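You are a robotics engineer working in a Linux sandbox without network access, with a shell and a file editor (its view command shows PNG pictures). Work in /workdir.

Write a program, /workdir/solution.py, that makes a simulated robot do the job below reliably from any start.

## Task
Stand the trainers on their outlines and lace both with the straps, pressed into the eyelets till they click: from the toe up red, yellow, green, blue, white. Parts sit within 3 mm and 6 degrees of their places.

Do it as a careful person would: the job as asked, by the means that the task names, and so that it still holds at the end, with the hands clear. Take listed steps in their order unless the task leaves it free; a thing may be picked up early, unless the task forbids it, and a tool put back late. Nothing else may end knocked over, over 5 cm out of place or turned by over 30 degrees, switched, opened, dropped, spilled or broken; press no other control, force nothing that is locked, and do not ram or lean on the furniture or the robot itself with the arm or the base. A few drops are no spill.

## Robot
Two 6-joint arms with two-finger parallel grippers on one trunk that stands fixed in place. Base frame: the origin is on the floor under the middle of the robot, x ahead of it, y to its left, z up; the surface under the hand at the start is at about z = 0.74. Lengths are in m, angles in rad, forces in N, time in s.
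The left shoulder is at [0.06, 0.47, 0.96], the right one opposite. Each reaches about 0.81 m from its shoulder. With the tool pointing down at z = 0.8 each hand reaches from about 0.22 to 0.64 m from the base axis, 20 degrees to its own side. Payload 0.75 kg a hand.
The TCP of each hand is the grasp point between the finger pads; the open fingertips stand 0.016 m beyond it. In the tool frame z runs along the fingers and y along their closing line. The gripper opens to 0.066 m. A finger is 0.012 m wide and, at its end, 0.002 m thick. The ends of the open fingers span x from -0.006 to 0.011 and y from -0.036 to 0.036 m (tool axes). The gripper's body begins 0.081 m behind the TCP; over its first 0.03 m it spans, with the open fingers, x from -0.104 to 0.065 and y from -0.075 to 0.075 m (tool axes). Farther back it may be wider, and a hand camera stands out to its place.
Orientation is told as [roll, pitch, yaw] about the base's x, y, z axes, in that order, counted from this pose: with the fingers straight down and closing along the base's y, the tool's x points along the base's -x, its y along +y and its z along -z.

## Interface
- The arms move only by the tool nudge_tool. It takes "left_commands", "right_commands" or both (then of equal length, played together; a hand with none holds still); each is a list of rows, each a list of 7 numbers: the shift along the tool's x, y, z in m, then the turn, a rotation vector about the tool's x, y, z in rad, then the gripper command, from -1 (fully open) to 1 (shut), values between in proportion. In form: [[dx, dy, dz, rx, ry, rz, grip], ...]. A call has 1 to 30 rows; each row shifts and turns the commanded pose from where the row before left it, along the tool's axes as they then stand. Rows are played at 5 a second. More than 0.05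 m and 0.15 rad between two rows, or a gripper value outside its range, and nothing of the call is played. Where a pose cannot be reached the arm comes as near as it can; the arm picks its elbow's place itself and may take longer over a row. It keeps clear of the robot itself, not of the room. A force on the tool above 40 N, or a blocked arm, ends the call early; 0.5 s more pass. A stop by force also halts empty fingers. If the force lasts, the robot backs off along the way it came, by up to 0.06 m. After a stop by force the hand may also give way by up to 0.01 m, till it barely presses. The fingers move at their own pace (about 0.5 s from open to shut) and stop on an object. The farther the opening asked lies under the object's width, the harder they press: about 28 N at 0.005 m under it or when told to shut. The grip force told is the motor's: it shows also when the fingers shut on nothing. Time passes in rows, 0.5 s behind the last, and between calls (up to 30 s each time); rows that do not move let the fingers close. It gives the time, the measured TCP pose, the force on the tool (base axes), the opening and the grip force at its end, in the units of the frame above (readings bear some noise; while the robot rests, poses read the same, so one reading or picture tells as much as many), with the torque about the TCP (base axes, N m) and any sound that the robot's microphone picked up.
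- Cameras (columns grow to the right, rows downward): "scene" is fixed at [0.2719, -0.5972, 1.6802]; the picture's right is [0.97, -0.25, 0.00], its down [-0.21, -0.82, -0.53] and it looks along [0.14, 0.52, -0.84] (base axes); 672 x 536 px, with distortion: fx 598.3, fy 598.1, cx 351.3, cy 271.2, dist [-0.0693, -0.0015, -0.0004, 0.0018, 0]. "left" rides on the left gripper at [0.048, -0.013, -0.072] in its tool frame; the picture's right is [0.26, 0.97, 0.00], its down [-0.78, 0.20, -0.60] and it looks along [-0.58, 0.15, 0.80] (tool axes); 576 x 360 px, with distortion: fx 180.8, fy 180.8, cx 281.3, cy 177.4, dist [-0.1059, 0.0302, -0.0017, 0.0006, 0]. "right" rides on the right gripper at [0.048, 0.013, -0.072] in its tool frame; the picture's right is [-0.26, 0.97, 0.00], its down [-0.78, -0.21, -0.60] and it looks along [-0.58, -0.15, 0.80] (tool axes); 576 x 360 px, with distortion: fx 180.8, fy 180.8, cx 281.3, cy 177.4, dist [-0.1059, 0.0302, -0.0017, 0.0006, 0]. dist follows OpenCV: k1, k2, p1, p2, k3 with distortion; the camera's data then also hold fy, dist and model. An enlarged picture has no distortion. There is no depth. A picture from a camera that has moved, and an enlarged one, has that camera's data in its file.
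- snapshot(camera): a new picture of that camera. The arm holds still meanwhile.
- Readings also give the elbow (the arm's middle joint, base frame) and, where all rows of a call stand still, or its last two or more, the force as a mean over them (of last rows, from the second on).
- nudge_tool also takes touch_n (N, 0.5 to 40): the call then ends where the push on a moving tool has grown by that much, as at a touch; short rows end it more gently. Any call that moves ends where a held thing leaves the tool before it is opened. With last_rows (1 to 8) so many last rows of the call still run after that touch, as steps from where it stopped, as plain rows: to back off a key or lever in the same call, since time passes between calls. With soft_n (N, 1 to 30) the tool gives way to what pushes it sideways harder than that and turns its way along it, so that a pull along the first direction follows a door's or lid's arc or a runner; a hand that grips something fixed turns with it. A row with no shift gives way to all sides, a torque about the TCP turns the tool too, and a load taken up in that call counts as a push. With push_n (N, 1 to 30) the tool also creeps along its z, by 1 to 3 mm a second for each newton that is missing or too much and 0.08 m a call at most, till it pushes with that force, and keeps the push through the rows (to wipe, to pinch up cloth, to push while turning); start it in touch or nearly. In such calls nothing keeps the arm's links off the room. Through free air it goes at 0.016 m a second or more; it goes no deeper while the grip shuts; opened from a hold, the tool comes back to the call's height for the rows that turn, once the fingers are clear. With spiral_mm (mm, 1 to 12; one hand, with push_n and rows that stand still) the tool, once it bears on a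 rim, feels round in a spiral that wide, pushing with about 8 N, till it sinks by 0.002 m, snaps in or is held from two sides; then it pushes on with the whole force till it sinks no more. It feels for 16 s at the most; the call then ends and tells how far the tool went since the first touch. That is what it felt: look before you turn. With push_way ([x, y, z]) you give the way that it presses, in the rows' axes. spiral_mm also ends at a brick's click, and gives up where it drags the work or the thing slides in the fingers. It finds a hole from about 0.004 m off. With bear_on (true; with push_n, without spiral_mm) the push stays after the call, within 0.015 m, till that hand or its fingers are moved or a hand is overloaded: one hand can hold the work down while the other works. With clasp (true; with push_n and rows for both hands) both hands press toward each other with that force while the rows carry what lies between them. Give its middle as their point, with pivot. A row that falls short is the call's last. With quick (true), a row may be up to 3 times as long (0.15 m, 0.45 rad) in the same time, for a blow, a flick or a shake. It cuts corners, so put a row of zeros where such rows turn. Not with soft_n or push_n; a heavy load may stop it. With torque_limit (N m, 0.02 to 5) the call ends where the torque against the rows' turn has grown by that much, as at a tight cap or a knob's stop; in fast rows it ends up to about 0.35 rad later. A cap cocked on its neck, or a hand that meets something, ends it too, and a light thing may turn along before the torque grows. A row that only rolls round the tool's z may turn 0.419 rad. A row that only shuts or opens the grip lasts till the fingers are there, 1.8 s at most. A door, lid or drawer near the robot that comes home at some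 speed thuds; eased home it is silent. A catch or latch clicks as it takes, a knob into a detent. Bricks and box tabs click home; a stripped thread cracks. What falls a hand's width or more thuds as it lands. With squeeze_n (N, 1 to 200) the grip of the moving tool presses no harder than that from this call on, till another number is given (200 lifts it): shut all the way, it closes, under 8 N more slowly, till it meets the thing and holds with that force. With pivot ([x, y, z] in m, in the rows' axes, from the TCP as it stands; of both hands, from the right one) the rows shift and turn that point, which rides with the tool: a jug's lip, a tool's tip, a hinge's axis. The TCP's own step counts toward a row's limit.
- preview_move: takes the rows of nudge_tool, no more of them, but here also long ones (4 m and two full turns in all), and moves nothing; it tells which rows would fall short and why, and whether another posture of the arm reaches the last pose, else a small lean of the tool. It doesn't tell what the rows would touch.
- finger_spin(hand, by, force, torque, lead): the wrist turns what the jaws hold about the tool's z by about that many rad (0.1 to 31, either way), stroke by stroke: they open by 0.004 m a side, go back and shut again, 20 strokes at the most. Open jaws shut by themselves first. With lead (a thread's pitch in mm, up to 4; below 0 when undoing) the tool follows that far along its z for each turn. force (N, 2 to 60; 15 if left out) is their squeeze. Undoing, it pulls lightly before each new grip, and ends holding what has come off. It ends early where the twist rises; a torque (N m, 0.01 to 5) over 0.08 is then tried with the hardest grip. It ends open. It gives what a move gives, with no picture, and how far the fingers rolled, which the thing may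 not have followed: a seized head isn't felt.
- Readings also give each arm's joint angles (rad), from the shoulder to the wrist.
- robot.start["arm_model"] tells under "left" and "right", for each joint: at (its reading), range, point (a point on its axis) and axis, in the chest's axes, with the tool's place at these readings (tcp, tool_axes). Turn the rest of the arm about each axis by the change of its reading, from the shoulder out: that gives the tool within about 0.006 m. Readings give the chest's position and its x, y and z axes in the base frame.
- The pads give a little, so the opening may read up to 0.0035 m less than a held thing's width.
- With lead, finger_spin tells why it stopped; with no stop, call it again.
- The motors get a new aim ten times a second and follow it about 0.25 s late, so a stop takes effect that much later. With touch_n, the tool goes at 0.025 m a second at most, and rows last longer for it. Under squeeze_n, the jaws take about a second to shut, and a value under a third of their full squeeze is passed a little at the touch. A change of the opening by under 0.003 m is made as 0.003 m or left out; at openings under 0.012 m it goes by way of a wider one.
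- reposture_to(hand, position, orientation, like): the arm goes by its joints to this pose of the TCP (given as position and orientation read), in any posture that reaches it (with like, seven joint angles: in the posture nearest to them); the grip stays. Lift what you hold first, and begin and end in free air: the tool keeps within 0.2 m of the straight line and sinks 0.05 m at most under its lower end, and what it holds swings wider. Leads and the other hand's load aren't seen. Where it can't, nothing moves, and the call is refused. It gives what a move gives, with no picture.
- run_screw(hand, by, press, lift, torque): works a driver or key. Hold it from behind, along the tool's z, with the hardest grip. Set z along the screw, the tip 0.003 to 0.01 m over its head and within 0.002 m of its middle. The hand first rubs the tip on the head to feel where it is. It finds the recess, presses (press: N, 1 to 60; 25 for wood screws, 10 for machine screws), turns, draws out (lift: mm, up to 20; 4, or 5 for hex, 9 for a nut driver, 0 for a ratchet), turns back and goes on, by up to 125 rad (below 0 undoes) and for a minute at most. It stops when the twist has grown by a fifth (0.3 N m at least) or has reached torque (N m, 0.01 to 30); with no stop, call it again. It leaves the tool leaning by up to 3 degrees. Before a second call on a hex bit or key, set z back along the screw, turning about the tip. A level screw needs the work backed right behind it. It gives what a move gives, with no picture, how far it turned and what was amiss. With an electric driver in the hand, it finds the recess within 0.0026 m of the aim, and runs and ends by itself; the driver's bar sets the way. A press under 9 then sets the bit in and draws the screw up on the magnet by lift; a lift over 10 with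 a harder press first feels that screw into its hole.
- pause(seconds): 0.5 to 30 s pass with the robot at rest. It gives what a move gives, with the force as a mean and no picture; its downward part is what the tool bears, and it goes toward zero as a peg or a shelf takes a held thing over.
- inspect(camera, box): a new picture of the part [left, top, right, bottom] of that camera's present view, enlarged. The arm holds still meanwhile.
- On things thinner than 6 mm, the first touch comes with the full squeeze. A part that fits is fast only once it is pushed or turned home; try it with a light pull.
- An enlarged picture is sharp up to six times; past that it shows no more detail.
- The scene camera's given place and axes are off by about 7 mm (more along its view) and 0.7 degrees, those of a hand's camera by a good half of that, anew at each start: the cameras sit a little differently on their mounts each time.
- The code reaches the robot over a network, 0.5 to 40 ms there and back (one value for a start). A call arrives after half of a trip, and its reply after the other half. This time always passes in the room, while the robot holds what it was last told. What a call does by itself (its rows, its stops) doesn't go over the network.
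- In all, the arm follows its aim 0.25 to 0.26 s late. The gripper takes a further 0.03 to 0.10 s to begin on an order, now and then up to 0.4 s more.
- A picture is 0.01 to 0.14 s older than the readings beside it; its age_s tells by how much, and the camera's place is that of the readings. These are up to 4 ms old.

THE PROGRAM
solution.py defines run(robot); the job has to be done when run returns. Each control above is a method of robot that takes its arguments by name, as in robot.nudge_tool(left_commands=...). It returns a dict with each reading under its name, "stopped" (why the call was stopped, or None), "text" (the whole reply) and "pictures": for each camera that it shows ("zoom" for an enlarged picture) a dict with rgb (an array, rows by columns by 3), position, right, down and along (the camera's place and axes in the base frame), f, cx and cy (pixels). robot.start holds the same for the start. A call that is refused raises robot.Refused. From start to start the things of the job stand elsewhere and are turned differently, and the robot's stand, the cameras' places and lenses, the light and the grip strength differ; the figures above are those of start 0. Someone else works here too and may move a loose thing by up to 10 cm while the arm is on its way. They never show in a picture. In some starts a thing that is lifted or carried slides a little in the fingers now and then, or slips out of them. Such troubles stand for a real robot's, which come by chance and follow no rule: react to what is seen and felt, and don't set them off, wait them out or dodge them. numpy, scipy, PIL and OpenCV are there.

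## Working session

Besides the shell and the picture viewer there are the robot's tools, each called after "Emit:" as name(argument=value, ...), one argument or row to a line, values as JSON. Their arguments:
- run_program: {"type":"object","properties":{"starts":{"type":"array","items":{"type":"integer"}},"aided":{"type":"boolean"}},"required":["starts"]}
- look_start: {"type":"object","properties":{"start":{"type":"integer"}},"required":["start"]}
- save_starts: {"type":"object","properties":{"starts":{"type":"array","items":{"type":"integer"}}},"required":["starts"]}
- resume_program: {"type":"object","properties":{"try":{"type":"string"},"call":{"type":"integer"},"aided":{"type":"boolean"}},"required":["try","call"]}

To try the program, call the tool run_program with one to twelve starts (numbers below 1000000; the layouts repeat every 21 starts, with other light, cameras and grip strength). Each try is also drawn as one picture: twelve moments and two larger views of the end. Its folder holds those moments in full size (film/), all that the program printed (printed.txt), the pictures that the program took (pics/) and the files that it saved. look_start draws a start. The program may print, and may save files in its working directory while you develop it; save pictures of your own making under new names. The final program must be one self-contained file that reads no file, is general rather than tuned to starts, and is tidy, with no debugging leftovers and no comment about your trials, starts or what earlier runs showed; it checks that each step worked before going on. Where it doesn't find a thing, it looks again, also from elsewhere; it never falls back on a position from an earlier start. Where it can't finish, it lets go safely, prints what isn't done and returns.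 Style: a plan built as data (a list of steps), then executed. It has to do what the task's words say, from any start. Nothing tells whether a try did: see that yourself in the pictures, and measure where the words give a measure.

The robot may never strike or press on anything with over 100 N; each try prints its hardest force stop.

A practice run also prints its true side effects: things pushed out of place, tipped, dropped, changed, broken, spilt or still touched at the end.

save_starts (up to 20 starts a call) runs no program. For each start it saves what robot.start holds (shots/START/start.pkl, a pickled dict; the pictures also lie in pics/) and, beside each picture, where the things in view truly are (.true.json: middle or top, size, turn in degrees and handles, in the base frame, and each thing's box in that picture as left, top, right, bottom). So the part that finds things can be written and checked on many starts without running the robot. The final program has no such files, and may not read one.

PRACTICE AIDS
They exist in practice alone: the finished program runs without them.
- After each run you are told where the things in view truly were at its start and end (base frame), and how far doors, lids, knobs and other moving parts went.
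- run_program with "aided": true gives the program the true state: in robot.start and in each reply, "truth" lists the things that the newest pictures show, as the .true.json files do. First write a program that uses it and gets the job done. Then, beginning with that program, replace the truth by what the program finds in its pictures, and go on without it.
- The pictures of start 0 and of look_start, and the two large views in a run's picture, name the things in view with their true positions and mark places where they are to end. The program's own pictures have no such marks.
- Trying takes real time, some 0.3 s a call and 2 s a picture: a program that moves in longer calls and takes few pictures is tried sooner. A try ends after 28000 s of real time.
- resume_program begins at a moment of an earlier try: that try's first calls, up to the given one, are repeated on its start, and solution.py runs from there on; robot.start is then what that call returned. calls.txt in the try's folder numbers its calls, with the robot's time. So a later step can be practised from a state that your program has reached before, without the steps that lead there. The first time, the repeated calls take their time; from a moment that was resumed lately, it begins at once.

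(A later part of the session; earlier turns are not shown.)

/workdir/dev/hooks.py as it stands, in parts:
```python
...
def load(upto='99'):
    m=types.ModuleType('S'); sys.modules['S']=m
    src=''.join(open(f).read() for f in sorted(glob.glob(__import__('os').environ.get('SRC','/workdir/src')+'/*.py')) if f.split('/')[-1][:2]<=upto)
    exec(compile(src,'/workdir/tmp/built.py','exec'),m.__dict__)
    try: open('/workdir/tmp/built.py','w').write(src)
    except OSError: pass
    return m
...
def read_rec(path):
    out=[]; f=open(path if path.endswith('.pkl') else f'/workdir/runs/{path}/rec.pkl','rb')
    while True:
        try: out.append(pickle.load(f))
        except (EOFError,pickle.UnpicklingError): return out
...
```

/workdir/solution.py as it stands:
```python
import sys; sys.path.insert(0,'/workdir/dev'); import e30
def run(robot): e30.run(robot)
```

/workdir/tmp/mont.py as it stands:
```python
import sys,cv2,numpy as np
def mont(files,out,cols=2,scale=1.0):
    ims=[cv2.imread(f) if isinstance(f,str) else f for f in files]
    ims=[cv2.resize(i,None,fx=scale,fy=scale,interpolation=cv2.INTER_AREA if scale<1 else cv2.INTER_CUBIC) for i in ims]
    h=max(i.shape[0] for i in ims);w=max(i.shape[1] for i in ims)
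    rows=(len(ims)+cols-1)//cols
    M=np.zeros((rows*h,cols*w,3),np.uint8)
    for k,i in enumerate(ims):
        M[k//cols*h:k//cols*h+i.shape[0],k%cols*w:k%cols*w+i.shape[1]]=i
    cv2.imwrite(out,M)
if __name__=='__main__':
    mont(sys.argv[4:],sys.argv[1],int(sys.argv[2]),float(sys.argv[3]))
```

Emit:
run_program(
  starts=[205,222,227,228,229,230,231,232,233,234],
  aided=true,
)

```text
start 205: the program ran to its end; ended at 772 s after 759 calls; force stops 1, the hardest at 40 N; side effects: none; picture: runs/102_start205/film.png
truly, at the start (base frame, m): washed left trainer middle [0.595, -0.239, 0.801], turned 94.0 degrees; washed right trainer middle [0.583, 0.176, 0.801], turned 85.0 degrees; red lace strap middle [0.28, -0.306, 0.744], turned 10.0 degrees; yellow lace strap middle [0.378, -0.243, 0.744], turned 39.0 degrees; green lace strap middle [0.445, -0.363, 0.757], turned -90.0 degrees; blue lace strap middle [0.361, -0.411, 0.744], turned -87.0 degrees; white lace strap middle [0.689, -0.345, 0.744], turned -17.0 degrees; red lace strap middle [0.302, 0.028, 0.744], turned 139.0 degrees; yellow lace strap middle [0.646, 0.35, 0.744], turned -135.0 degrees; green lace strap middle [0.605, 0.303, 0.757], turned -90.0 degrees; blue lace strap middle [0.628, 0.43, 0.744], turned -36.0 degrees; white lace strap middle [0.382, 0.134, 0.744], turned -102.0 degrees; tongue of the washed left trainer middle [0.597, -0.241, 0.828], turned to -0.0 degrees (shut 0.0, open 50.0); tongue of the washed right trainer middle [0.585, 0.177, 0.828], turned to -0.0 degrees (shut 0.0, open 50.0); pleated air filter middle [0.435, -0.53, 0.75], turned -90.0 degrees; cartridge cap middle [0.6, -0.457, 0.753], turned -90.0 degrees
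truly, at the end (base frame, m): washed left trainer middle [0.559, -0.097, 0.813], turned 89.0 degrees; washed right trainer middle [0.558, 0.038, 0.813], turned 91.0 degrees; red lace strap middle [0.525, -0.098, 0.836], turned 87.0 degrees; yellow lace strap middle [0.541, -0.099, 0.845], turned 88.0 degrees; green lace strap middle [0.557, -0.099, 0.854], turned 88.0 degrees; blue lace strap middle [0.573, -0.1, 0.863], turned 88.0 degrees; white lace strap middle [0.589, -0.1, 0.87], turned 89.0 degrees; red lace strap middle [0.524, 0.039, 0.836], turned 92.0 degrees; yellow lace strap middle [0.54, 0.04, 0.845], turned 91.0 degrees; green lace strap middle [0.556, 0.04, 0.854], turned -89.0 degrees; blue lace strap middle [0.572, 0.04, 0.863], turned 90.0 degrees; white lace strap middle [0.588, 0.041, 0.87], turned 91.0 degrees
truly, parts that move: tongue of the washed left trainer turns from 0 (shut) to 50 (open) degrees: -0 at the start, -0 to -0 on the way, -0 at the end; tongue of the washed right trainer turns from 0 (shut) to 50 (open) degrees: -0 at the start, -0 to -0 on the way, -0 at the end

start 222: the program ran to its end; ended at 1095 s after 1043 calls; force stops 2, the hardest at 40 N; side effects: none; picture: runs/102_start222/film.png
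truly, at the start (base frame, m): washed left trainer middle [0.445, -0.228, 0.801], turned 89.0 degrees; washed right trainer middle [0.596, 0.17, 0.801], turned 88.0 degrees; red lace strap middle [0.667, -0.349, 0.744], turned -110.0 degrees; yellow lace strap middle [0.328, -0.353, 0.744], turned 84.0 degrees; green lace strap middle [0.322, -0.022, 0.744], turned 117.0 degrees; blue lace strap middle [0.573, -0.32, 0.757], turned -23.0 degrees; white lace strap middle [0.681, -0.203, 0.744], turned -100.0 degrees; red lace strap middle [0.565, 0.303, 0.757], turned -90.0 degrees; yellow lace strap middle [0.697, 0.283, 0.744], turned 114.0 degrees; green lace strap middle [0.316, 0.133, 0.744], turned 74.0 degrees; blue lace strap middle [0.485, 0.303, 0.757], turned -90.0 degrees; tongue of the washed left trainer middle [0.447, -0.23, 0.828], turned to -0.0 degrees (shut 0.0, open 50.0); tongue of the washed right trainer middle [0.597, 0.171, 0.828], turned to -0.0 degrees (shut 0.0, open 50.0); pleated air filter middle [0.435, -0.53, 0.75], turned -90.0 degrees; filter grille middle [0.518, -0.53, 0.747], turned -90.0 degrees; cartridge cap middle [0.6, -0.457, 0.753], turned -90.0 degrees
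truly, at the end (base frame, m): washed left trainer middle [0.561, -0.098, 0.813], turned 89.0 degrees; washed right trainer middle [0.561, 0.038, 0.813], turned 89.0 degrees; red lace strap middle [0.527, -0.098, 0.836], turned -93.0 degrees; yellow lace strap middle [0.543, -0.099, 0.845], turned 89.0 degrees; green lace strap middle [0.559, -0.1, 0.854], turned 88.0 degrees; blue lace strap middle [0.575, -0.1, 0.863], turned -92.0 degrees; white lace strap middle [0.591, -0.1, 0.87], turned 91.0 degrees; red lace strap middle [0.527, 0.04, 0.836], turned 89.0 degrees; yellow lace strap middle [0.543, 0.04, 0.845], turned 89.0 degrees; green lace strap middle [0.559, 0.04, 0.854], turned 89.0 degrees; blue lace strap middle [0.575, 0.039, 0.863], turned 89.0 degrees; white lace strap middle [0.591, 0.039, 0.87], turned 91.0 degrees
truly, parts that move: tongue of the washed left trainer turns from 0 (shut) to 50 (open) degrees: -0 at the start, -0 to -0 on the way, -0 at the end; tongue of the washed right trainer turns from 0 (shut) to 50 (open) degrees: -0 at the start, -0 to -0 on the way, -0 at the end

start 227: the program ran to its end; ended at 961 s after 920 calls; force stops 7, the hardest at 40 N; side effects: none; picture: runs/102_start227/film.png
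truly, at the start (base frame, m): washed left trainer middle [0.58, -0.241, 0.801], turned 89.0 degrees; washed right trainer middle [0.556, 0.181, 0.801], turned 91.0 degrees; red lace strap middle [0.337, -0.104, 0.744], turned 40.0 degrees; yellow lace strap middle [0.649, -0.339, 0.744], turned 59.0 degrees; green lace strap middle [0.44, -0.341, 0.757], turned 21.0 degrees; blue lace strap middle [0.565, -0.363, 0.757], turned -90.0 degrees; white lace strap middle [0.294, -0.277, 0.744], turned 144.0 degrees; red lace strap middle [0.322, 0.269, 0.744], turned -137.0 degrees; yellow lace strap middle [0.582, 0.427, 0.744], turned 94.0 degrees; green lace strap middle [0.605, 0.303, 0.757], turned -90.0 degrees; blue lace strap middle [0.324, 0.128, 0.744], turned 52.0 degrees; tongue of the washed right trainer middle [0.557, 0.182, 0.828], turned to -0.0 degrees (shut 0.0, open 50.0); tongue of the washed left trainer middle [0.581, -0.243, 0.828], turned to -0.0 degrees (shut 0.0, open 50.0)
truly, at the end (base frame, m): washed left trainer middle [0.561, -0.099, 0.813], turned 90.0 degrees; washed right trainer middle [0.559, 0.039, 0.813], turned 90.0 degrees; red lace strap middle [0.527, -0.101, 0.836], turned 89.0 degrees; yellow lace strap middle [0.543, -0.101, 0.845], turned 89.0 degrees; green lace strap middle [0.559, -0.101, 0.854], turned -90.0 degrees; blue lace strap middle [0.575, -0.101, 0.863], turned -91.0 degrees; white lace strap middle [0.591, -0.101, 0.87], turned 90.0 degrees; red lace strap middle [0.525, 0.04, 0.836], turned 91.0 degrees; yellow lace strap middle [0.541, 0.041, 0.845], turned 91.0 degrees; green lace strap middle [0.557, 0.041, 0.854], turned -90.0 degrees; blue lace strap middle [0.573, 0.041, 0.863], turned 91.0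 degrees; white lace strap middle [0.589, 0.041, 0.87], turned 90.0 degrees
truly, parts that move: tongue of the washed right trainer turns from 0 (shut) to 50 (open) degrees: -0 at the start, -0 to -0 on the way, -0 at the end; tongue of the washed left trainer turns from 0 (shut) to 50 (open) degrees: -0 at the start, -0 to -0 on the way, -0 at the end

start 228: the program ran to its end; ended at 1380 s after 1312 calls; force stops 26, the hardest at 45 N; side effects: none; picture: runs/102_start228/film.png
truly, at the start (base frame, m): washed left trainer middle [0.568, -0.238, 0.801], turned 92.0 degrees; washed right trainer middle [0.594, 0.177, 0.801], turned 96.0 degrees; red lace strap middle [0.279, -0.251, 0.744], turned -65.0 degrees; yellow lace strap middle [0.696, -0.338, 0.744], turned 18.0 degrees; green lace strap middle [0.377, -0.248, 0.744], turned -79.0 degrees; blue lace strap middle [0.445, -0.361, 0.758], turned -108.0 degrees; white lace strap middle [0.295, -0.332, 0.744], turned 142.0 degrees; red lace strap middle [0.731, 0.298, 0.744], turned -63.0 degrees; yellow lace strap middle [0.47, 0.304, 0.758], turned 76.0 degrees; green lace strap middle [0.616, 0.422, 0.744], turned -57.0 degrees; blue lace strap middle [0.301, 0.287, 0.744], turned -145.0 degrees; white lace strap middle [0.274, 0.208, 0.744], turned -27.0 degrees; tongue of the washed left trainer middle [0.57, -0.24, 0.828], turned to -0.0 degrees (shut 0.0, open 50.0); tongue of the washed right trainer middle [0.596, 0.178, 0.828], turned to -0.0 degrees (shut 0.0, open 50.0); cartridge cap middle [0.6, -0.457, 0.753], turned -90.0 degrees; pleated air filter middle [0.435, -0.53, 0.75], turned -90.0 degrees
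truly, at the end (base frame, m): washed left trainer middle [0.559, -0.097, 0.813], turned 89.0 degrees; washed right trainer middle [0.56, 0.036, 0.813], turned 90.0 degrees; red lace strap middle [0.525, -0.098, 0.836], turned -92.0 degrees; yellow lace strap middle [0.541, -0.099, 0.845], turned -92.0 degrees; green lace strap middle [0.557, -0.099, 0.854], turned 88.0 degrees; blue lace strap middle [0.573, -0.1, 0.863], turned -92.0 degrees; white lace strap middle [0.589, -0.1, 0.87], turned 89.0 degrees; red lace strap middle [0.526, 0.037, 0.836], turned 91.0 degrees; yellow lace strap middle [0.542, 0.038, 0.845], turned -90.0 degrees; green lace strap middle [0.558, 0.038, 0.854], turned 90.0 degrees; blue lace strap middle [0.574, 0.038, 0.863], turned 90.0 degrees; white lace strap middle [0.59, 0.038, 0.87], turned 90.0 degrees
truly, parts that move: tongue of the washed left trainer turns from 0 (shut) to 50 (open) degrees: -0 at the start, -0 to -0 on the way, -0 at the end; tongue of the washed right trainer turns from 0 (shut) to 50 (open) degrees: -0 at the start, -0 to -0 on the way, -0 at the end

start 229: the program ran to its end; ended at 1087 s after 1134 calls; force stops 1, the hardest at 41 N; side effects: none; picture: runs/102_start229/film.png
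truly, at the start (base frame, m): washed left trainer middle [0.577, -0.237, 0.801], turned 90.0 degrees; washed right trainer middle [0.564, 0.175, 0.801], turned 89.0 degrees; red lace strap middle [0.757, -0.348, 0.744], turned -101.0 degrees; yellow lace strap middle [0.678, -0.364, 0.744], turned 156.0 degrees; green lace strap middle [0.377, -0.278, 0.744], turned -83.0 degrees; blue lace strap middle [0.281, -0.352, 0.744], turned 84.0 degrees; white lace strap middle [0.262, -0.231, 0.744], turned 78.0 degrees; red lace strap middle [0.652, 0.377, 0.744], turned 100.0 degrees; yellow lace strap middle [0.353, 0.249, 0.744], turned -51.0 degrees; green lace strap middle [0.605, 0.303, 0.757], turned -90.0 degrees; blue lace strap middle [0.333, 0.348, 0.744], turned -79.0 degrees; white lace strap middle [0.562, 0.367, 0.744], turned 165.0 degrees; tongue of the washed right trainer middle [0.566, 0.177, 0.828], turned to -0.0 degrees (shut 0.0, open 50.0); tongue of the washed left trainer middle [0.579, -0.239, 0.828], turned to -0.0 degrees (shut 0.0, open 50.0); pleated air filter middle [0.435, -0.53, 0.75], turned -90.0 degrees; cartridge cap middle [0.6, -0.457, 0.753], turned -90.0 degrees
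truly, at the end (base frame, m): washed left trainer middle [0.562, -0.098, 0.813], turned 90.0 degrees; washed right trainer middle [0.56, 0.037, 0.813], turned 90.0 degrees; red lace strap middle [0.527, -0.1, 0.836], turned 91.0 degrees; yellow lace strap middle [0.544, -0.1, 0.845], turned 89.0 degrees; green lace strap middle [0.56, -0.1, 0.854], turned 90.0 degrees; blue lace strap middle [0.576, -0.1, 0.863], turned 91.0 degrees; white lace strap middle [0.592, -0.1, 0.87], turned 90.0 degrees; red lace strap middle [0.526, 0.038, 0.836], turned -89.0 degrees; yellow lace strap middle [0.542, 0.039, 0.845], turned 91.0 degrees; green lace strap middle [0.558, 0.039, 0.854], turned 91.0 degrees; blue lace strap middle [0.574, 0.039, 0.863], turned 91.0 degrees; white lace strap middle [0.59, 0.039, 0.87], turned 91.0 degrees
truly, parts that move: tongue of the washed right trainer turns from 0 (shut) to 50 (open) degrees: -0 at the start, -0 to -0 on the way, -0 at the end; tongue of the washed left trainer turns from 0 (shut) to 50 (open) degrees: -0 at the start, -0 to -0 on the way, -0 at the end

start 230: the program ran to its end; ended at 857 s after 829 calls; force stops 3, the hardest at 40 N; side effects: none; picture: runs/102_start230/film.png
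truly, at the start (base frame, m): washed left trainer middle [0.591, -0.228, 0.801], turned 94.0 degrees; washed right trainer middle [0.583, 0.171, 0.801], turned 85.0 degrees; red lace strap middle [0.697, -0.35, 0.744], turned 147.0 degrees; yellow lace strap middle [0.605, -0.363, 0.757], turned -90.0 degrees; green lace strap middle [0.323, -0.294, 0.744], turned 176.0 degrees; blue lace strap middle [0.395, -0.405, 0.744], turned 104.0 degrees; white lace strap middle [0.485, -0.363, 0.757], turned -90.0 degrees; red lace strap middle [0.299, 0.051, 0.744], turned -20.0 degrees; yellow lace strap middle [0.253, 0.181, 0.744], turned 11.0 degrees; green lace strap middle [0.738, 0.296, 0.744], turned 117.0 degrees; blue lace strap middle [0.63, 0.384, 0.744], turned -112.0 degrees; white lace strap middle [0.517, 0.357, 0.744], turned 7.0 degrees; tongue of the washed right trainer middle [0.585, 0.172, 0.828], turned to -0.0 degrees (shut 0.0, open 50.0); tongue of the washed left trainer middle [0.593, -0.23, 0.828], turned to -0.0 degrees (shut 0.0, open 50.0); blue foam bottle middle [0.53, 0.415, 0.793], turned -90.0 degrees
truly, at the end (base frame, m): washed left trainer middle [0.567, -0.095, 0.822], turned 91.0 degrees; washed right trainer middle [0.558, 0.039, 0.813], turned 91.0 degrees; red lace strap middle [0.53, -0.097, 0.841], turned 90.0 degrees; yellow lace strap middle [0.545, -0.097, 0.851], turned -90.0 degrees; green lace strap middle [0.56, -0.097, 0.862], turned 90.0 degrees; blue lace strap middle [0.575, -0.097, 0.872], turned 90.0 degrees; white lace strap middle [0.591, -0.097, 0.882], turned -90.0 degrees; red lace strap middle [0.524, 0.04, 0.836], turned 91.0 degrees; yellow lace strap middle [0.54, 0.04, 0.845], turned 91.0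 degrees; green lace strap middle [0.556, 0.041, 0.854], turned 91.0 degrees; blue lace strap middle [0.572, 0.041, 0.863], turned 91.0 degrees; white lace strap middle [0.588, 0.041, 0.87], turned 91.0 degrees
truly, parts that move: tongue of the washed right trainer turns from 0 (shut) to 50 (open) degrees: -0 at the start, -0 to -0 on the way, -0 at the end; tongue of the washed left trainer turns from 0 (shut) to 50 (open) degrees: -0 at the start, -0 to -0 on the way, -0 at the end

start 231: the program ran to its end; ended at 815 s after 787 calls; force stops 6, the hardest at 40 N; side effects: none; picture: runs/102_start231/film.png
truly, at the start (base frame, m): washed left trainer middle [0.566, -0.241, 0.801], turned 89.0 degrees; washed right trainer middle [0.59, 0.174, 0.801], turned 87.0 degrees; red lace strap middle [0.525, -0.363, 0.757], turned -90.0 degrees; yellow lace strap middle [0.605, -0.363, 0.757], turned -90.0 degrees; green lace strap middle [0.697, -0.355, 0.744], turned -44.0 degrees; blue lace strap middle [0.339, -0.15, 0.744], turned -175.0 degrees; white lace strap middle [0.356, -0.347, 0.744], turned 43.0 degrees; red lace strap middle [0.286, 0.176, 0.744], turned -124.0 degrees; green lace strap middle [0.307, 0.299, 0.744], turned -9.0 degrees; blue lace strap middle [0.485, 0.303, 0.757], turned -90.0 degrees; white lace strap middle [0.386, 0.144, 0.744], turned -74.0 degrees; tongue of the washed left trainer middle [0.568, -0.243, 0.828], turned to -0.0 degrees (shut 0.0, open 50.0); tongue of the washed right trainer middle [0.592, 0.175, 0.828], turned to -0.0 degrees (shut 0.0, open 50.0); pleated air filter middle [0.435, -0.53, 0.75], turned -90.0 degrees; filter grille middle [0.518, -0.53, 0.747], turned -90.0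 degrees; cartridge cap middle [0.6, -0.457, 0.753], turned -90.0 degrees
truly, at the end (base frame, m): washed left trainer middle [0.562, -0.096, 0.813], turned 90.0 degrees; washed right trainer middle [0.559, 0.037, 0.813], turned 90.0 degrees; red lace strap middle [0.528, -0.097, 0.836], turned -91.0 degrees; yellow lace strap middle [0.544, -0.098, 0.845], turned 89.0 degrees; green lace strap middle [0.56, -0.098, 0.854], turned 89.0 degrees; blue lace strap middle [0.576, -0.098, 0.863], turned 90.0 degrees; white lace strap middle [0.592, -0.098, 0.87], turned 89.0 degrees; red lace strap middle [0.525, 0.039, 0.836], turned 91.0 degrees; yellow lace strap middle [0.541, 0.039, 0.845], turned 91.0 degrees; green lace strap middle [0.557, 0.04, 0.854], turned 90.0 degrees; blue lace strap middle [0.573, 0.04, 0.863], turned -90.0 degrees; white lace strap middle [0.589, 0.04, 0.87], turned 90.0 degrees
truly, parts that move: tongue of the washed left trainer turns from 0 (shut) to 50 (open) degrees: -0 at the start, -0 to -0 on the way, -0 at the end; tongue of the washed right trainer turns from 0 (shut) to 50 (open) degrees: -0 at the start, -0 to -0 on the way, -0 at the end

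start 232: the program ran to its end; ended at 871 s after 813 calls; force stops 0; side effects: none; picture: runs/102_start232/film.png
truly, at the start (base frame, m): washed left trainer middle [0.539, -0.234, 0.801], turned 87.0 degrees; washed right trainer middle [0.557, 0.178, 0.801], turned 85.0 degrees; red lace strap middle [0.387, -0.376, 0.744], turned 69.0 degrees; yellow lace strap middle [0.7, -0.358, 0.744], turned -69.0 degrees; green lace strap middle [0.445, -0.363, 0.757], turned -90.0 degrees; blue lace strap middle [0.315, -0.248, 0.744], turned -134.0 degrees; white lace strap middle [0.355, -0.094, 0.744], turned 69.0 degrees; red lace strap middle [0.35, 0.267, 0.744], turned -56.0 degrees; yellow lace strap middle [0.332, 0.149, 0.744], turned -149.0 degrees; green lace strap middle [0.509, 0.356, 0.744], turned -2.0 degrees; blue lace strap middle [0.631, 0.4, 0.744], turned 39.0 degrees; white lace strap middle [0.663, 0.298, 0.744], turned -22.0 degrees; tongue of the washed left trainer middle [0.54, -0.236, 0.828], turned to -0.0 degrees (shut 0.0, open 50.0); tongue of the washed right trainer middle [0.559, 0.179, 0.828], turned to -0.0 degrees (shut 0.0, open 50.0); blue foam bottle middle [0.53, 0.415, 0.793], turned -90.0 degrees; pleated air filter middle [0.435, -0.53, 0.75], turned -90.0 degrees
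truly, at the end (base frame, m): washed left trainer middle [0.558, -0.098, 0.813], turned 91.0 degrees; washed right trainer middle [0.56, 0.039, 0.813], turned 90.0 degrees; red lace strap middle [0.524, -0.1, 0.836], turned 91.0 degrees; yellow lace strap middle [0.54, -0.1, 0.845], turned 90.0 degrees; green lace strap middle [0.556, -0.1, 0.854], turned 91.0 degrees; blue lace strap middle [0.572, -0.1, 0.863], turned 91.0 degrees; white lace strap middle [0.588, -0.1, 0.87], turned 89.0 degrees; red lace strap middle [0.526, 0.04, 0.836], turned 92.0 degrees; yellow lace strap middle [0.542, 0.041, 0.845], turned 91.0 degrees; green lace strap middle [0.558, 0.041, 0.854], turned 91.0 degrees; blue lace strap middle [0.574, 0.041, 0.863], turned 91.0 degrees; white lace strap middle [0.59, 0.041, 0.87], turned 91.0 degrees
truly, parts that move: tongue of the washed left trainer turns from 0 (shut) to 50 (open) degrees: -0 at the start, -0 to -0 on the way, -0 at the end; tongue of the washed right trainer turns from 0 (shut) to 50 (open) degrees: -0 at the start, -0 to -0 on the way, -0 at the end

start 233: the program ran to its end; ended at 779 s after 754 calls; force stops 2, the hardest at 40 N; side effects: none; picture: runs/102_start233/film.png
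truly, at the start (base frame, m): washed left trainer middle [0.563, -0.229, 0.801], turned 88.0 degrees; washed right trainer middle [0.571, 0.183, 0.801], turned 86.0 degrees; red lace strap middle [0.525, -0.363, 0.757], turned -90.0 degrees; yellow lace strap middle [0.305, -0.323, 0.744], turned 94.0 degrees; green lace strap middle [0.332, -0.224, 0.744], turned 4.0 degrees; blue lace strap middle [0.409, -0.352, 0.744], turned -72.0 degrees; white lace strap middle [0.33, -0.103, 0.744], turned -147.0 degrees; red lace strap middle [0.675, 0.315, 0.744], turned -158.0 degrees; yellow lace strap middle [0.355, 0.176, 0.744], turned 80.0 degrees; green lace strap middle [0.3, 0.144, 0.744], turned 111.0 degrees; blue lace strap middle [0.621, 0.392, 0.744], turned 143.0 degrees; white lace strap middle [0.274, 0.024, 0.744], turned -78.0 degrees; tongue of the washed right trainer middle [0.573, 0.184, 0.828], turned to -0.0 degrees (shut 0.0, open 50.0); tongue of the washed left trainer middle [0.564, -0.231, 0.828], turned to -0.0 degrees (shut 0.0, open 50.0); pleated air filter middle [0.435, -0.53, 0.75], turned -90.0 degrees
truly, at the end (base frame, m): washed left trainer middle [0.559, -0.098, 0.813], turned 89.0 degrees; washed right trainer middle [0.56, 0.039, 0.813], turned 90.0 degrees; red lace strap middle [0.525, -0.099, 0.836], turned -92.0 degrees; yellow lace strap middle [0.541, -0.099, 0.845], turned 88.0 degrees; green lace strap middle [0.557, -0.1, 0.854], turned 88.0 degrees; blue lace strap middle [0.573, -0.1, 0.863], turned 88.0 degrees; white lace strap middle [0.589, -0.1, 0.87], turned 89.0 degrees; red lace strap middle [0.526, 0.04, 0.836], turned 91.0 degrees; yellow lace strap middle [0.542, 0.041, 0.845], turned 90.0 degrees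; green lace strap middle [0.558, 0.041, 0.854], turned 91.0 degrees; blue lace strap middle [0.574, 0.041, 0.863], turned 91.0 degrees; white lace strap middle [0.59, 0.041, 0.87], turned 91.0 degrees
truly, parts that move: tongue of the washed right trainer turns from 0 (shut) to 50 (open) degrees: -0 at the start, -0 to -0 on the way, -0 at the end; tongue of the washed left trainer turns from 0 (shut) to 50 (open) degrees: -0 at the start, -0 to -0 on the way, -0 at the end

start 234: the program ran to its end; ended at 909 s after 869 calls; force stops 1, the hardest at 40 N; side effects: none; picture: runs/102_start234/film.png
truly, at the start (base frame, m): washed left trainer middle [0.524, -0.239, 0.801], turned 90.0 degrees; washed right trainer middle [0.557, 0.175, 0.801], turned 89.0 degrees; red lace strap middle [0.525, -0.363, 0.757], turned -90.0 degrees; yellow lace strap middle [0.605, -0.363, 0.757], turned -90.0 degrees; green lace strap middle [0.445, -0.363, 0.757], turned -90.0 degrees; blue lace strap middle [0.754, -0.291, 0.744], turned -87.0 degrees; white lace strap middle [0.354, -0.347, 0.744], turned 105.0 degrees; red lace strap middle [0.669, 0.289, 0.744], turned 88.0 degrees; yellow lace strap middle [0.394, 0.285, 0.744], turned 110.0 degrees; green lace strap middle [0.605, 0.303, 0.757], turned -90.0 degrees; blue lace strap middle [0.323, 0.226, 0.744], turned -124.0 degrees; white lace strap middle [0.632, 0.399, 0.744], turned 156.0 degrees; tongue of the washed left trainer middle [0.525, -0.241, 0.828], turned to -0.0 degrees (shut 0.0, open 50.0); tongue of the washed right trainer middle [0.559, 0.176, 0.828], turned to -0.0 degrees (shut 0.0, open 50.0); pleated air filter middle [0.435, -0.53, 0.75], turned -90.0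 degrees; filter grille middle [0.518, -0.53, 0.747], turned -90.0 degrees
truly, at the end (base frame, m): washed left trainer middle [0.56, -0.098, 0.813], turned 89.0 degrees; washed right trainer middle [0.558, 0.037, 0.813], turned 90.0 degrees; red lace strap middle [0.526, -0.099, 0.836], turned -92.0 degrees; yellow lace strap middle [0.542, -0.099, 0.845], turned -91.0 degrees; green lace strap middle [0.558, -0.1, 0.854], turned 89.0 degrees; blue lace strap middle [0.574, -0.1, 0.863], turned 89.0 degrees; white lace strap middle [0.59, -0.1, 0.87], turned 87.0 degrees; red lace strap middle [0.524, 0.038, 0.836], turned 91.0 degrees; yellow lace strap middle [0.54, 0.039, 0.845], turned 92.0 degrees; green lace strap middle [0.556, 0.039, 0.854], turned -89.0 degrees; blue lace strap middle [0.572, 0.039, 0.863], turned 91.0 degrees; white lace strap middle [0.588, 0.039, 0.87], turned 91.0 degrees
truly, parts that move: tongue of the washed left trainer turns from 0 (shut) to 50 (open) degrees: -0 at the start, -0 to -0 on the way, -0 at the end; tongue of the washed right trainer turns from 0 (shut) to 50 (open) degrees: -0 at the start, -0 to -0 on the way, -0 at the end
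```

```bash
cd /workdir; cp tmp/solution_v3.py solution.py; grep -a "Error\|FAILED" runs/102_*/printed.txt | cut -c1-200; grep -av '^\s*$' runs/102_start230/printed.txt | awk '/checkpoint 15 /{p=1} p' | grep -av "way_home\|is_seated\|track" | cut -c1-215 | head -100
```

```text
runs/102_start227/printed.txt:ATTEMPT FAILED a move was stopped: stopped in row 6 (left hand): the force on the tool passed its limit at 40 N (the readings are from after the stop); the commanded pose
runs/102_start228/printed.txt:ATTEMPT FAILED not all straps are seen in the eyelets of the right trainer
runs/102_start230/printed.txt:ATTEMPT FAILED the left trainer has left its outline
runs/102_start230/printed.txt:ATTEMPT FAILED the left trainer has left its outline
runs/102_start230/printed.txt:ATTEMPT FAILED the left trainer has left its outline
runs/102_start230/printed.txt:STEP FAILED ('inspect', 'left') the left trainer has left its outline
== checkpoint 15 call 541 t 593.1 lace right blue
598s scene_hints white strap of the left trainer [[(0.483), (-0.354)], [(0.753), (-0.129)], [(0.585), (-0.407)], [(0.459), (-0.41)]]
603s confirm True sup 0.78/107 [ 0.48  -0.356  0.757] yaw91 up[0.01 0.01 1.  ]
   grasp L-ends slant50 lean0 flip1 askew0 trouble 0.00 kerb -10.4 jams 0
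614s pinch True w14.9
616s ease 30 -> 33.4
616s check_hold True w14.9 sup 0.77/238 [-0.2  3.9 -0.7] [-3.9  0.   0.8]
616s lift True w14.9
620s measure [-1.2 17.4 14.9] [-1.9  0.5  0.3] shoe [ 0.4 -0.3 -2.3] [ 0.3 -0.6 -0. ] hold True w14.9 sup 0.78/232 [-0.3  3.7 -0.7] [-6.4 -0.1  1.1]
621s measure [ 3.4  5.9 17.7] [-1.5 -0.2 -0.3] shoe [ 0.2 -0.5 -1.9] [ 0.2 -0.4  0. ] hold True w14.9 sup 0.79/221 [-0.3  3.4 -0.8] [-7.5  0.1  0.6]
623s measure [ 1.3  1.5 11.6] [ 0.3 -0.3  0.3] shoe [-0.1 -0.6 -2.1] [ 0.2 -0.2 -0. ] hold True w14.9 sup 0.85/247 [-0.3  3.5 -0.8] [-6.9  0.1  0.6]
624s measure [-0.1  0.7 11.2] [ 0.4 -0.   0. ] shoe [-0.5 -0.8 -1.9] [ 0.2  0.1 -0. ] hold True w14.9 sup 0.77/221 [-0.2  3.7 -0.7] [-6.6 -0.   0.9]
626s measure [ 2.7 -1.   6.1] [ 0.5 -0.3  0.4] shoe [-0.7 -0.7 -1.7] [0.1 0.2 0.1] hold True w14.9 sup 0.80/239 [-0.5  4.2 -0.6] [-5.4  0.1  1.2]
628s press None [ 2.9 -1.5  5.9] [ 0.1 -0.3  0.5] F[ 4.3  4.1 -0.8]
628s ease 3 -> 4.9
628s measure [ 3.1 -1.5 10.5] [-0.2  0.6 -0.4] shoe [-1.1 -0.5 -1.5] [0.1 0.4 0. ] hold True w14.9 sup 0.80/227 [-0.5  4.  -0.8] [-5.3  1.2  0.3]
630s ease 8 -> 8.1
630s secure False w14.9
631s measure [ 1.8  2.4 19.6] [-1.6 -0.2 -0.2] shoe [-1.3 -0.8 -1.6] [ 0.1  0.5 -0.1] hold True w14.9 sup 0.78/201 [-0.6  3.7 -0.8] [-6.2  1.2  0. ]
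633s measure [ 0.4  1.  12. ] [ 0.6 -0.2  0.3] shoe [-1.4 -0.6 -1.4] [ 0.1  0.6 -0. ] hold True w14.9 sup 0.79/223 [-0.5  4.  -0.7] [-5.5  1.2  0.3]
634s measure [ 2.7 -0.2  6. ] [-0.  -0.3 -0.2] shoe [-0.7 -0.3 -1.7] [0.  0.7 0.1] hold True w14.9 sup 0.78/230 [-0.5  4.3 -0.7] [-4.8  1.4 -0. ]
636s press None [ 4.8 -1.6 10. ] [-0.3 -0.6 -0.1] F[ -9.8 -11.1  -1.2]
637s ease 3 -> 5.2
637s measure [ 6.  -2.1 14.4] [-1.5 -0.5 -0.5] shoe [-1.2 -0.6 -1.1] [-0.   0.8  0.1] hold True w14.9 sup 0.81/214 [-0.5  3.9 -0.8] [-5.8  1.6 -0.3]
639s ease 8 -> 8.6
639s secure False w14.9
640s measure [ 1.7  3.3 19.5] [-0.7 -0.3  0.2] shoe [-1.2 -0.7 -1.1] [-0.   0.9  0.1] hold True w14.9 sup 0.75/196 [-0.5  3.7 -0.9] [-6.   1.6 -0.5]
641s measure [-0.2  1.6 11.8] [ 0.9 -0.3  0.2] shoe [-1.6 -0.5 -1.3] [-0.   1.1  0.2] hold True w14.9 sup 0.83/238 [-0.5  4.  -0.8] [-5.2  1.5 -0. ]
642s measure [1.8 1.7 8.9] [0.3 0.1 0. ] shoe [-1.6 -0.5 -1.2] [0.  1.1 0.1] hold True w14.9 sup 0.78/238 [-0.4  4.1 -0.7] [-5.   1.4  0. ]
644s measure [ 1.  -0.3  9.8] [ 0.2 -0.2  0.2] shoe [-1.6 -0.5 -1.2] [-0.   1.2  0.2] hold True w14.9 sup 0.81/234 [-0.5  4.2 -0.7] [-4.8  1.3  0.1]
645s measure [ 1.5 -1.6  5. ] [-0.7  0.2 -0.1] shoe [-1.2 -0.5 -1.3] [-0.   1.2  0.2] hold True w14.9 sup 0.77/230 [-0.4  4.3 -0.7] [-4.9  1.6 -0.3]
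647s press None [ 1.5 -1.7  5.2] [-0.7  0.3  0.1] F[-8.6 -6.9 -2.8]
648s ease 3 -> 6.2
648s measure [ 2.6 -2.6 11. ] [-1.2  0.2  0.2] shoe [-1.4 -0.5 -1. ] [-0.1  1.3  0.3] hold True w14.9 sup 0.81/221 [-0.5  3.9 -0.8] [-5.4  1.5 -0.2]
650s ease 8 -> 13.2
650s secure False w14.9
651s measure [-0.   2.8 22.1] [-1.1 -0.3 -0.3] shoe [-1.5 -0.6 -0.9] [-0.   1.3  0.3] hold True w14.9 sup 0.79/197 [-0.5  3.8 -0.9] [-5.9  1.5 -0.3]
653s measure [-1.5  1.  12.3] [ 0.8 -0.1  0.3] shoe [-1.6 -0.6 -1.2] [-0.   1.3  0.2] hold True w14.9 sup 0.80/231 [-0.4  4.1 -0.8] [-5.1  1.4 -0.1]
654s measure [-0.5 -1.5 10.8] [ 0.  -0.2  0.2] shoe [-1.5 -0.4 -1.2] [-0.   1.3  0.2] hold True w14.9 sup 0.79/220 [-0.4  4.1 -0.8] [-4.9  1.4 -0.1]
655s measure [-1.7 -0.7  8.8] [0.1 0.  0.2] shoe [-1.6 -0.5 -1. ] [-0.   1.4  0.2] hold True w14.9 sup 0.80/231 [-0.4  4.2 -0.7] [-4.9  1.4  0. ]
656s measure [-1.   0.5  8.7] [0.6 0.1 0.1] shoe [-1.3 -0.8 -1. ] [-0.1  1.4  0.2] hold True w14.9 sup 0.79/235 [-0.4  4.2 -0.8] [-4.7  1.3  0.1]
658s measure [ 0.1 -0.8  0.8] [-0.6  0.2 -0.1] shoe [-1.5 -0.4 -1.1] [-0.   1.4  0.2] hold True w14.9 sup 0.79/233 [-0.4  4.2 -0.7] [-4.9  1.5 -0.2]
659s note right snap stopped in row 3 (right hand): the force on the tool passed its limit at 40 N (the reading F [-2.4 -1.9  0.7]
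660s press None [ 4.1 -2.8  8.9] [-1.1 -0.1  0.2] F[-15.8 -20.2  -2.8]
660s ease 3 -> 10.5
660s measure [ 7.6 -5.5 19.3] [8.  0.9 0.4] BLIND [-1.5 -0.4 -1.1] [-0.   1.4  0.2] hold True w15.1 sup 0.68/162 [-1.2  3.4 -0.9] [ 4.3  2.8 -0.5]
662s ease -12 -> 0.6
662s measure [11.2 -8.8 18.4] [9.2 3.4 0.2] BLIND [-1.5 -0.4 -1.1] [-0.   1.4  0.2] hold True w15.3 sup 0.64/155 [-1.7  3.5 -1.2] [ 6.5  5.3 -1. ]
662s ease_off True w15.3
CEN l True est [ 8.3 11.1] blind true [ 8.   7.7 19. ] t4
665s ease -7 -> -3.0
665s measure [ 3.5  0.5 -1.7] [ 6.8  6.3 -1.9] BLIND [ 6.7 10.9 17.2] [-0.   1.4  0.2] hold True w15.5 sup 0.63/190 [-1.8  3.  -1.8] [ 5.1  8.6 -4. ]
665s ease_off True w15.5
CEN l True est [ 6.7 14.5] blind true [ 8.   8.7 17. ] t6
669s ease -4 -> 0.3
669s measure [-9.  10.2 -6.2] [ 1.   1.5 -1.5] BLIND [ 5.1 14.4 15.7] [-0.   1.4  0.2] hold True w15.1 sup 0.57/174 [-1.4  4.7 -1.4] [-0.1  4.5 -3.7]
669s ease_off True w15.1
CEN l True est [-4.5  5.4] blind true [2.  4.7 8. ] t5
673s ease -5 -> 2.7
673s measure [-0.6  1.6  0.3] [ 1.7 -0.3 -1.2] shoe [-4.2  1.5  7.8] [-0.3  1.4  0.3] hold True w14.9 sup 0.57/174 [-1.3  4.7 -1.6] [ 1.3  3.8 -3.7]
673s ease_off True w14.9
CEN l True est [-2.5  2. ] seen true [2.  1.7 7. ] t5
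677s ease -4 -> 1.5
677s measure [-0.3  0.7  0. ] [ 1.8 -0.2 -1.2] shoe [-1.7  0.9  7.5] [-0.7  1.5  0.5] hold True w15.1 sup 0.58/175 [-1.3  3.9 -2. ] [ 2.1  4.9 -4. ]
677s ease_off True w15.1
CEN l True est [0. 2.] seen true [4.  1.7 7. ] t4
680s ease -4 -> -3.9
680s measure [ 1.2 -4.   4.8] [-7.   0.6  0.5] BLIND [-1.7  0.9  7.5] [-0.7  1.5  0.5] hold True w15.1 sup 0.77/227 [-1.4  3.4 -2.4] [-5.6  6.5 -2.6]
680s ease_off True w15.1
CEN l True est [3.1 3.3] blind true [ 6.   1.7 13. ] t3
682s ease -6 -> -0.7
682s measure [-0.6  0.6 -1.8] [-8.5  0.6  0.7] BLIND [ 1.3  2.1 12.4] [-0.7  1.5  0.5] hold True w15.1 sup 0.77/232 [-1.5  3.4 -2.4] [-6.1  6.8 -2.7]
682s ease_off True w15.1
CEN l True est [1.5 2.6] blind true [ 5.   1.7 10. ] t4
686s secure True w24.4
686s thread True [16.5 18.5 34.8] [-10.2  -0.9   1.4] F[14.4 14.2 -5.9]
== checkpoint 16 call 640 t 687.4 lace left white
692s scene_hints white strap of the right trainer [[(0.497), (0.557)], [(0.71), (0.532)], [(0.722), (0.429)], [(0.536), (0.467)]]
698s seek_near False [0.497 0.557 0.755]
704s scene_hints white strap of the right trainer [[(0.497), (0.558)], [(0.722), (0.429)], [(0.536), (0.467)], [(0.45), (0.328)]]
712s seek_near False [0.497 0.558 0.755]
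714s seek_near False [0.722 0.429 0.756]
716s confirm False sup 0.20/34 [0.566 0.53  0.748] yaw91 up[ 1.    0.02 -0.  ]
   SCAN 0.14 left bare places 41 -> 44
716s confirm True sup 0.61/125 [0.511 0.355 0.745] yaw6 up[ 0.11 -0.99 -0.02]
   grasp S-pin slant60 lean0 flip1 askew15 trouble 1.03 kerb -8.8 jams 0
726s pinch True w1.7
728s ease 30 -> 30.6
728s check_hold True w1.7 sup 0.26/43 [0. 0. 0.] [0. 0. 0.]
728s lift True w1.7
728s is_free False [0.319 0.177 0.78 ] yaw30 up[ 0.51  0.29 -0.81]
735s check_hold True w1.7 sup 0.27/39 [0. 0. 0.] [0. 0. 0.]
740s put_aside True [0.371 0.203 0.744] yaw-40 up[-0.64 -0.77 -0.01]
   grasp L-ends slant54 lean0 flip1 askew0 trouble 0.00 kerb -99.0 jams 0
747s pinch True w14.9
749s ease 30 -> 30.8
749s check_hold True w14.9 sup 0.58/169 [-0.  -0.9 -0.7] [-2.2  1.3 -1.3]
749s lift True w14.9
755s measure [ 0.1 15.  23.4] [ 0.3 -0.2  0.1] shoe [ 1.2 -1.1 -1.5] [-0.2 -1.   0.7] hold True w14.9 sup 0.86/234 [-0.1 -1.1 -0.8] [-1.8  1.1 -0.9]
757s measure [-1.9  4.3 15.4] [ 0.2 -0.   0.5] shoe [ 1.1 -0.9 -1.6] [-0.1 -0.9  0.7] hold True w14.9 sup 0.92/257 [-0.1 -1.2 -0.8] [-1.6  1.  -0.6]
```

```bash
cd /workdir; cat > tmp/pressstat.py <<'EOF'
import re,glob,numpy as np
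rows=[]
for f in sorted(glob.glob('runs/099_*/printed.txt')+glob.glob('runs/10[0-2]_*/printed.txt')):
    L=[l for l in open(f,errors='ignore') if l.strip()]
    for i,l in enumerate(L):
        m=re.match(r'(\d+)s press None \[(.*?)\] \[.*?\] F\[(.*?)\]',l)
        if m:
            d=np.array(m[2].split(),float); F=np.array(m[3].split(),float)
            prev=L[i-1]; snap='snap' in prev; stop='stopped' in prev
            es=[float(x.split('->')[1]) for x in L[i+1:i+3] if re.match(r'\d+s ease \d+ ->',x)]
            rows.append((f[5:17],int(m[1]),snap,stop,d,F,sum(es)))
for snap in (1,0):
  for stop in (0,1):
    R=[r for r in rows if r[2]==snap and r[3]==stop]
    if R:
        print('snap',snap,'stop',stop,len(R),'z pct',np.percentile([r[4][2] for r in R],[0,5,50,95,100]).round(1),'pull',np.percentile([r[6] for r in R],[0,5,50,95,100]).round(1),'F',np.percentile([np.linalg.norm(r[5]) for r in R],[50,95,100]).round(1))
for r in rows:
    if r[2] and (r[3] or r[4][2]>2 or r[6]>7): print(r)
EOF
python3 tmp/pressstat.py; python3 - <<'EOF'
import sys,pickle; sys.path.insert(0,'/workdir/dev')
from hooks import *
R=read_rec('/workdir/runs/102_start230/rec.pkl')
for e in R:
    name,kw,r=e[:3]
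    if 656<r.get('t',0)<662.5 and name=='nudge_tool':
        print(name,r['t'],np.array(kw['right_commands']).round(4)[:,:6].sum(0),len(kw['right_commands']),r['right_position'],r['right_contact_force'],r['right_joint angles'],r['stopped'])
EOF
```

```text
snap 1 stop 0 382 z pct [-5.9 -2.6 -1.  -0.2  1.9] pull [-0.2  0.1  1.   3.7  8. ] F [ 7.6 18.9 26.6]
snap 1 stop 1 17 z pct [-1.6 -1.4 -0.7  1.6  8.9] pull [ 0.5  0.6  2.9  7.4 10.5] F [13.7 24.8 25.8]
snap 0 stop 0 105 z pct [-5.8 -3.6  2.1  6.6 15.1] pull [-0.2  0.   3.1  8.1 10.2] F [ 9.  22.3 27.9]
snap 0 stop 1 36 z pct [-5.5 -2.7 -0.3  1.1  1.2] pull [-0.3  0.   2.2  8.  14. ] F [13.4 31.9 32.4]
('099_start200', 397, True, True, array([-0.2, -1. , -0.2]), array([10.7, 14.1, -0.8]), 3.4)
('099_start201', 1045, True, True, array([-0.1, -1. , -1.1]), array([-2.4,  2.3, -2.4]), 2.9)
('099_start205', 386, True, True, array([-0.4, -1. , -0.3]), array([-9.8, 12.5, -6.3]), 4.0)
('099_start206', 494, True, True, array([-0.2, -0.8, -0.3]), array([-5.2,  6.9, -1. ]), 2.7)
('099_start206', 743, True, True, array([ 0.3, -0.2, -0.4]), array([-3.2,  3.4, -1.1]), 2.7)
('099_start209', 638, True, True, array([-0.6, -0.3, -1.1]), array([17.6, 16.9, -2.5]), 6.6)
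('100_start217', 129, True, False, array([ 0.2, -1.3, -0.2]), array([ -7.1, -10.8,  -0.6]), 7.300000000000001)
('100_start226', 716, True, True, array([ 0.1, -0.3, -1. ]), array([ 8.8, -9.6, -4.2]), 6.2)
('101_start214', 617, True, True, array([-0. , -1. , -0.9]), array([ 11.1, -15.2,  -2. ]), 3.0)
('101_start219', 671, True, True, array([-0.3, -0.7, -1.3]), array([ 5.8, -8.2, -1.8]), 0.6)
('101_start220', 512, True, True, array([-0.1, -0.5, -1.6]), array([-2. ,  1.1, -2.7]), 3.1)
('101_start220', 551, True, True, array([-0.1, -0.7, -0.5]), array([15.5, 16.9, -1.4]), 1.4000000000000001)
('101_start224', 169, True, False, array([-0.1, -1.1, -1.4]), array([-2.8, -2.7, -2.5]), 7.199999999999999)
('102_start222', 749, True, True, array([-0.1, -1.1, -0.3]), array([-0.8,  0.8, -1.6]), 0.5)
('102_start227', 454, True, True, array([-0. , -0.7, -0.7]), array([-6.9,  9.5, -3.7]), 3.6)
('102_start228', 504, True, False, array([ 1.2,  1.1, -0.6]), array([ 1.5,  1.1, -4.6]), 8.0)
('102_start230', 586, True, True, array([ 0.1, -0.9, -0.3]), array([-7.5, 12.5, -3.5]), 0.8)
('102_start230', 660, True, True, array([ 4.1, -2.8,  8.9]), array([-15.8, -20.2,  -2.8]), 10.5)
('102_start233', 370, True, True, array([-0.2, -1.4, -0.8]), array([ 4.4, -6.5, -2.9]), 0.8)
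('102_start234', 463, True, True, array([ 0.2, -1.1, -0.7]), array([ 10.5, -17.9,  -0.9]), 2.3000000000000003)
nudge_tool 657.5 [ 0.0119  0.0007  0.0097 -0.0029 -0.0017 -0.0092] 5 [0.5841, -0.09, 0.8977] [-3.8, -3.2, 6.2] [0.777, 0.764, 0.0, 1.143, -0.789, 0.75, 1.127] None
nudge_tool 658.9 [ 0.0586 -0.0162  0.0385  0.0672  0.1245 -0.0179] 3 [0.5835, -0.0902, 0.8961] [-2.4, -1.9, 0.7] [0.778, 0.763, 0.0, 1.152, -0.798, 0.744, 1.133] stopped in row 3 (right hand): the force on the tool passed its limit at 40 N (the readings are from after the stop); the commanded pose is now the measured one
nudge_tool 659.6 [-0.0101  0.0112 -0.0076 -0.0194 -0.0172  0.0051] 1 [0.586, -0.0863, 0.9058] [-15.8, -20.2, -2.8] [0.78, 0.763, 0.0, 1.121, -0.784, 0.759, 1.117] None
nudge_tool 660.5 [-0.0251  0.003  -0.0186 -0.0158 -0.0277  0.0207] 2 [0.5881, -0.0824, 0.9164] [-5.4, -8.4, -8.3] [0.78, 0.764, 0.0, 1.086, -0.757, 0.778, 1.084] None
nudge_tool 662.3 [ 0.0301  0.0028  0.0265  0.0115  0.0364 -0.0276] 4 [0.5908, -0.0782, 0.9157] [-17.7, -19.8, 7.9] [0.784, 0.777, 0.0, 1.072, -0.778, 0.768, 1.098] None
```

```bash
cd /workdir; cat > tmp/lags.py <<'EOF'
import sys,glob,pickle; sys.path.insert(0,'/workdir/dev')
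import e6,numpy as np
for run in sys.argv[1:]:
    print(run)
    for f in sorted(glob.glob(f'runs/{run}/ck*.pkl'))[5::2]:
        c,k=pickle.load(open(f,'rb'))
        print(f.split('/')[-1][:24].ljust(24),*[f"{n[0]} sag{(a.lag[:,0]*1e3).round().astype(int)} fr{(a.lag[:,1]*1e3).round().astype(int)}" for n,a in c.arms.items()])
EOF
python3 tmp/lags.py 102_start230 102_start231 102_start228; grep -av '^\s*$' runs/102_start230/printed.txt | grep -a "stopped\|checkpoint 1[2-6]" | cut -c1-200
```

```text
102_start230
ck06_call112_t95.20.pkl  l sag[-3 -1 -4  7  0 -6] fr[ 2 16 10  2  2  3] r sag[ -1 -24   2  -4  -5   1] fr[ 2 21  7  2  3  2]
ck08_call177_t165.70.pkl l sag[-3 -1 -4  7  0 -6] fr[ 2 16 10  2  2  3] r sag[  2 -16  -3  -1   0  -2] fr[ 2 22  3  2  3  2]
ck10_call272_t274.70.pkl l sag[ 3 -1 -9 -2 -1  7] fr[ 2 16  7  3  4  4] r sag[ -1 -19   2  -4   2   0] fr[ 2 22  4  2  2  2]
ck12_call365_t385.00.pkl l sag[ 1 -2 -6  2  0  2] fr[ 2 17  9  3  6  3] r sag[  0 -16   0  -4   0   3] fr[ 2 22  6  2  2  2]
ck14_call483_t524.10.pkl l sag[ -2 -14  -1   5  -3  -2] fr[ 2 15  5  5  6  5] r sag[ 10  -7 -12  -3   0   6] fr[ 2 22  8  2  4  2]
ck16_call640_t687.40.pkl l sag[-3 -9 -6  4 -3 -7] fr[ 2 16  7  4  3  5] r sag[ 12   4 -42  13  10 -15] fr[ 2 25  7  4  5  3]
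ck18_call743_t790.50.pkl l sag[ -2   3 -21  -8   9   9] fr[ 3 20  4  3  7  2] r sag[ 10  -8 -27  10   2 -12] fr[ 3 23  4  5  4  4]
ck20_call810_t840.70.pkl l sag[ -1   6 -28 -10  13  12] fr[ 3 20  8  3  9  3] r sag[ 3 -5 -7  5  1 -5] fr[ 4 23  7  6  3  5]
102_start231
ck06_call119_t97.10.pkl  l sag[-2 -8  0  9  1  3] fr[ 2 21 11  4  2  2] r sag[ -2 -26   7   1  -1  -2] fr[ 3 17 11  5  4  2]
ck08_call168_t139.80.pkl l sag[-2 -8  0  9  1  3] fr[ 2 21 11  4  2  2] r sag[  8 -21   4   5  -2   1] fr[ 4 18  8  3  5  3]
ck10_call299_t292.40.pkl l sag[ -4 -23  10  -6  -1   6] fr[ 2 19  8  4  2  2] r sag[  9 -20   8  -5  -4  11] fr[ 3 18  8  5  3  4]
ck12_call421_t427.50.pkl l sag[ -5 -28  11   0  -2   1] fr[ 3 26  7  3  2  2] r sag[  7 -16  18 -15  -2  10] fr[ 2 18  8  6  6  8]
ck14_call491_t506.50.pkl l sag[-10 -33  17  -7  -4   1] fr[ 2 25  8  2  4  2] r sag[  5 -14  13 -10  -3  -1] fr[ 2 17  7  8  5  8]
ck16_call607_t637.20.pkl l sag[-11 -40  29  -1  -8  -9] fr[ 2 25  6  3  3  5] r sag[  5  -9  11 -18  -2   9] fr[ 4 18  7  3  7  5]
ck18_call701_t739.40.pkl l sag[-11 -39  26  -4  -4  -9] fr[ 2 25  9  2  4  4] r sag[  3 -14   8  -3  -5   0] fr[ 4 17  4  2  2  3]
ck20_call767_t797.50.pkl l sag[ -5 -10  24  -6 -14 -13] fr[ 3 28  8  2  5  2] r sag[  4 -14   7   1  -4   0] fr[ 4 17  4  2  3  3]
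102_start228
ck06_call114_t93.30.pkl  l sag[ -2 -10  -6   9   3  -4] fr[ 2 21  7  6  4  5] r sag[ 1 -7 -2  2 -3  0] fr[ 2 18  7  4  2  2]
ck08_call183_t160.60.pkl l sag[ -2 -10  -6   9   3  -4] fr[ 2 21  7  6  4  5] r sag[ 0 -6  0 -2 -4  3] fr[ 2 18  7  3  2  2]
ck10_call313_t300.80.pkl l sag[  3  -7 -13 -13  -1   7] fr[ 3 18  6  4  3  3] r sag[-2 -9 -5  2 -2 -2] fr[ 3 17  8  4  3  2]
ck12_call657_t677.00.pkl l sag[ -1 -35  31   5 -18 -10] fr[ 5 18 10  8 19 18] r sag[ -3 -15  -3  11  -9  -5] fr[ 3 15  6  2  6  2]
ck14_call943_t1040.40.pk l sag[ -2 -39  37  15 -23 -27] fr[ 2 19  5  3  4  6] r sag[ -2 -12  -4   7  -2  -6] fr[ 2 19  6  2  4  2]
ck16_call1063_t1164.60.p l sag[ -1 -46  47   7 -38 -20] fr[ 3 20  9  4  8  5] r sag[ -1 -11   3   7  -1  -4] fr[ 2 17 12  4  8  2]
ck18_call1194_t1299.30.p l sag[ -2 -45  45   2 -36 -23] fr[ 5 22  8  2  7  3] r sag[ -1 -10  -3  11   2  -5] fr[ 2 21 10  4  7  3]
ck20_call1243_t1345.10.p l sag[ -1 -10  32  -4 -37 -19] fr[ 2 30 13  4  5  3] r sag[ -2 -22   5  13  -5  -4] fr[ 2 19  9  3  6  3]
== checkpoint 12 call 365 t 385.0 lace left green
431s note left  stopped in row 1 (left hand): the force on the tool passed its limit at 40 N (the readings F [ 3.2 -3.2 -1.4]
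== checkpoint 13 call 423 t 453.9 lace right green
== checkpoint 14 call 483 t 524.1 lace left blue
585s note left snap stopped in row 3 (left hand): the force on the tool passed its limit at 40 N (the readings F [-6.3  9.5 -1.1]
== checkpoint 15 call 541 t 593.1 lace right blue
659s note right snap stopped in row 3 (right hand): the force on the tool passed its limit at 40 N (the reading F [-2.4 -1.9  0.7]
== checkpoint 16 call 640 t 687.4 lace left white
```

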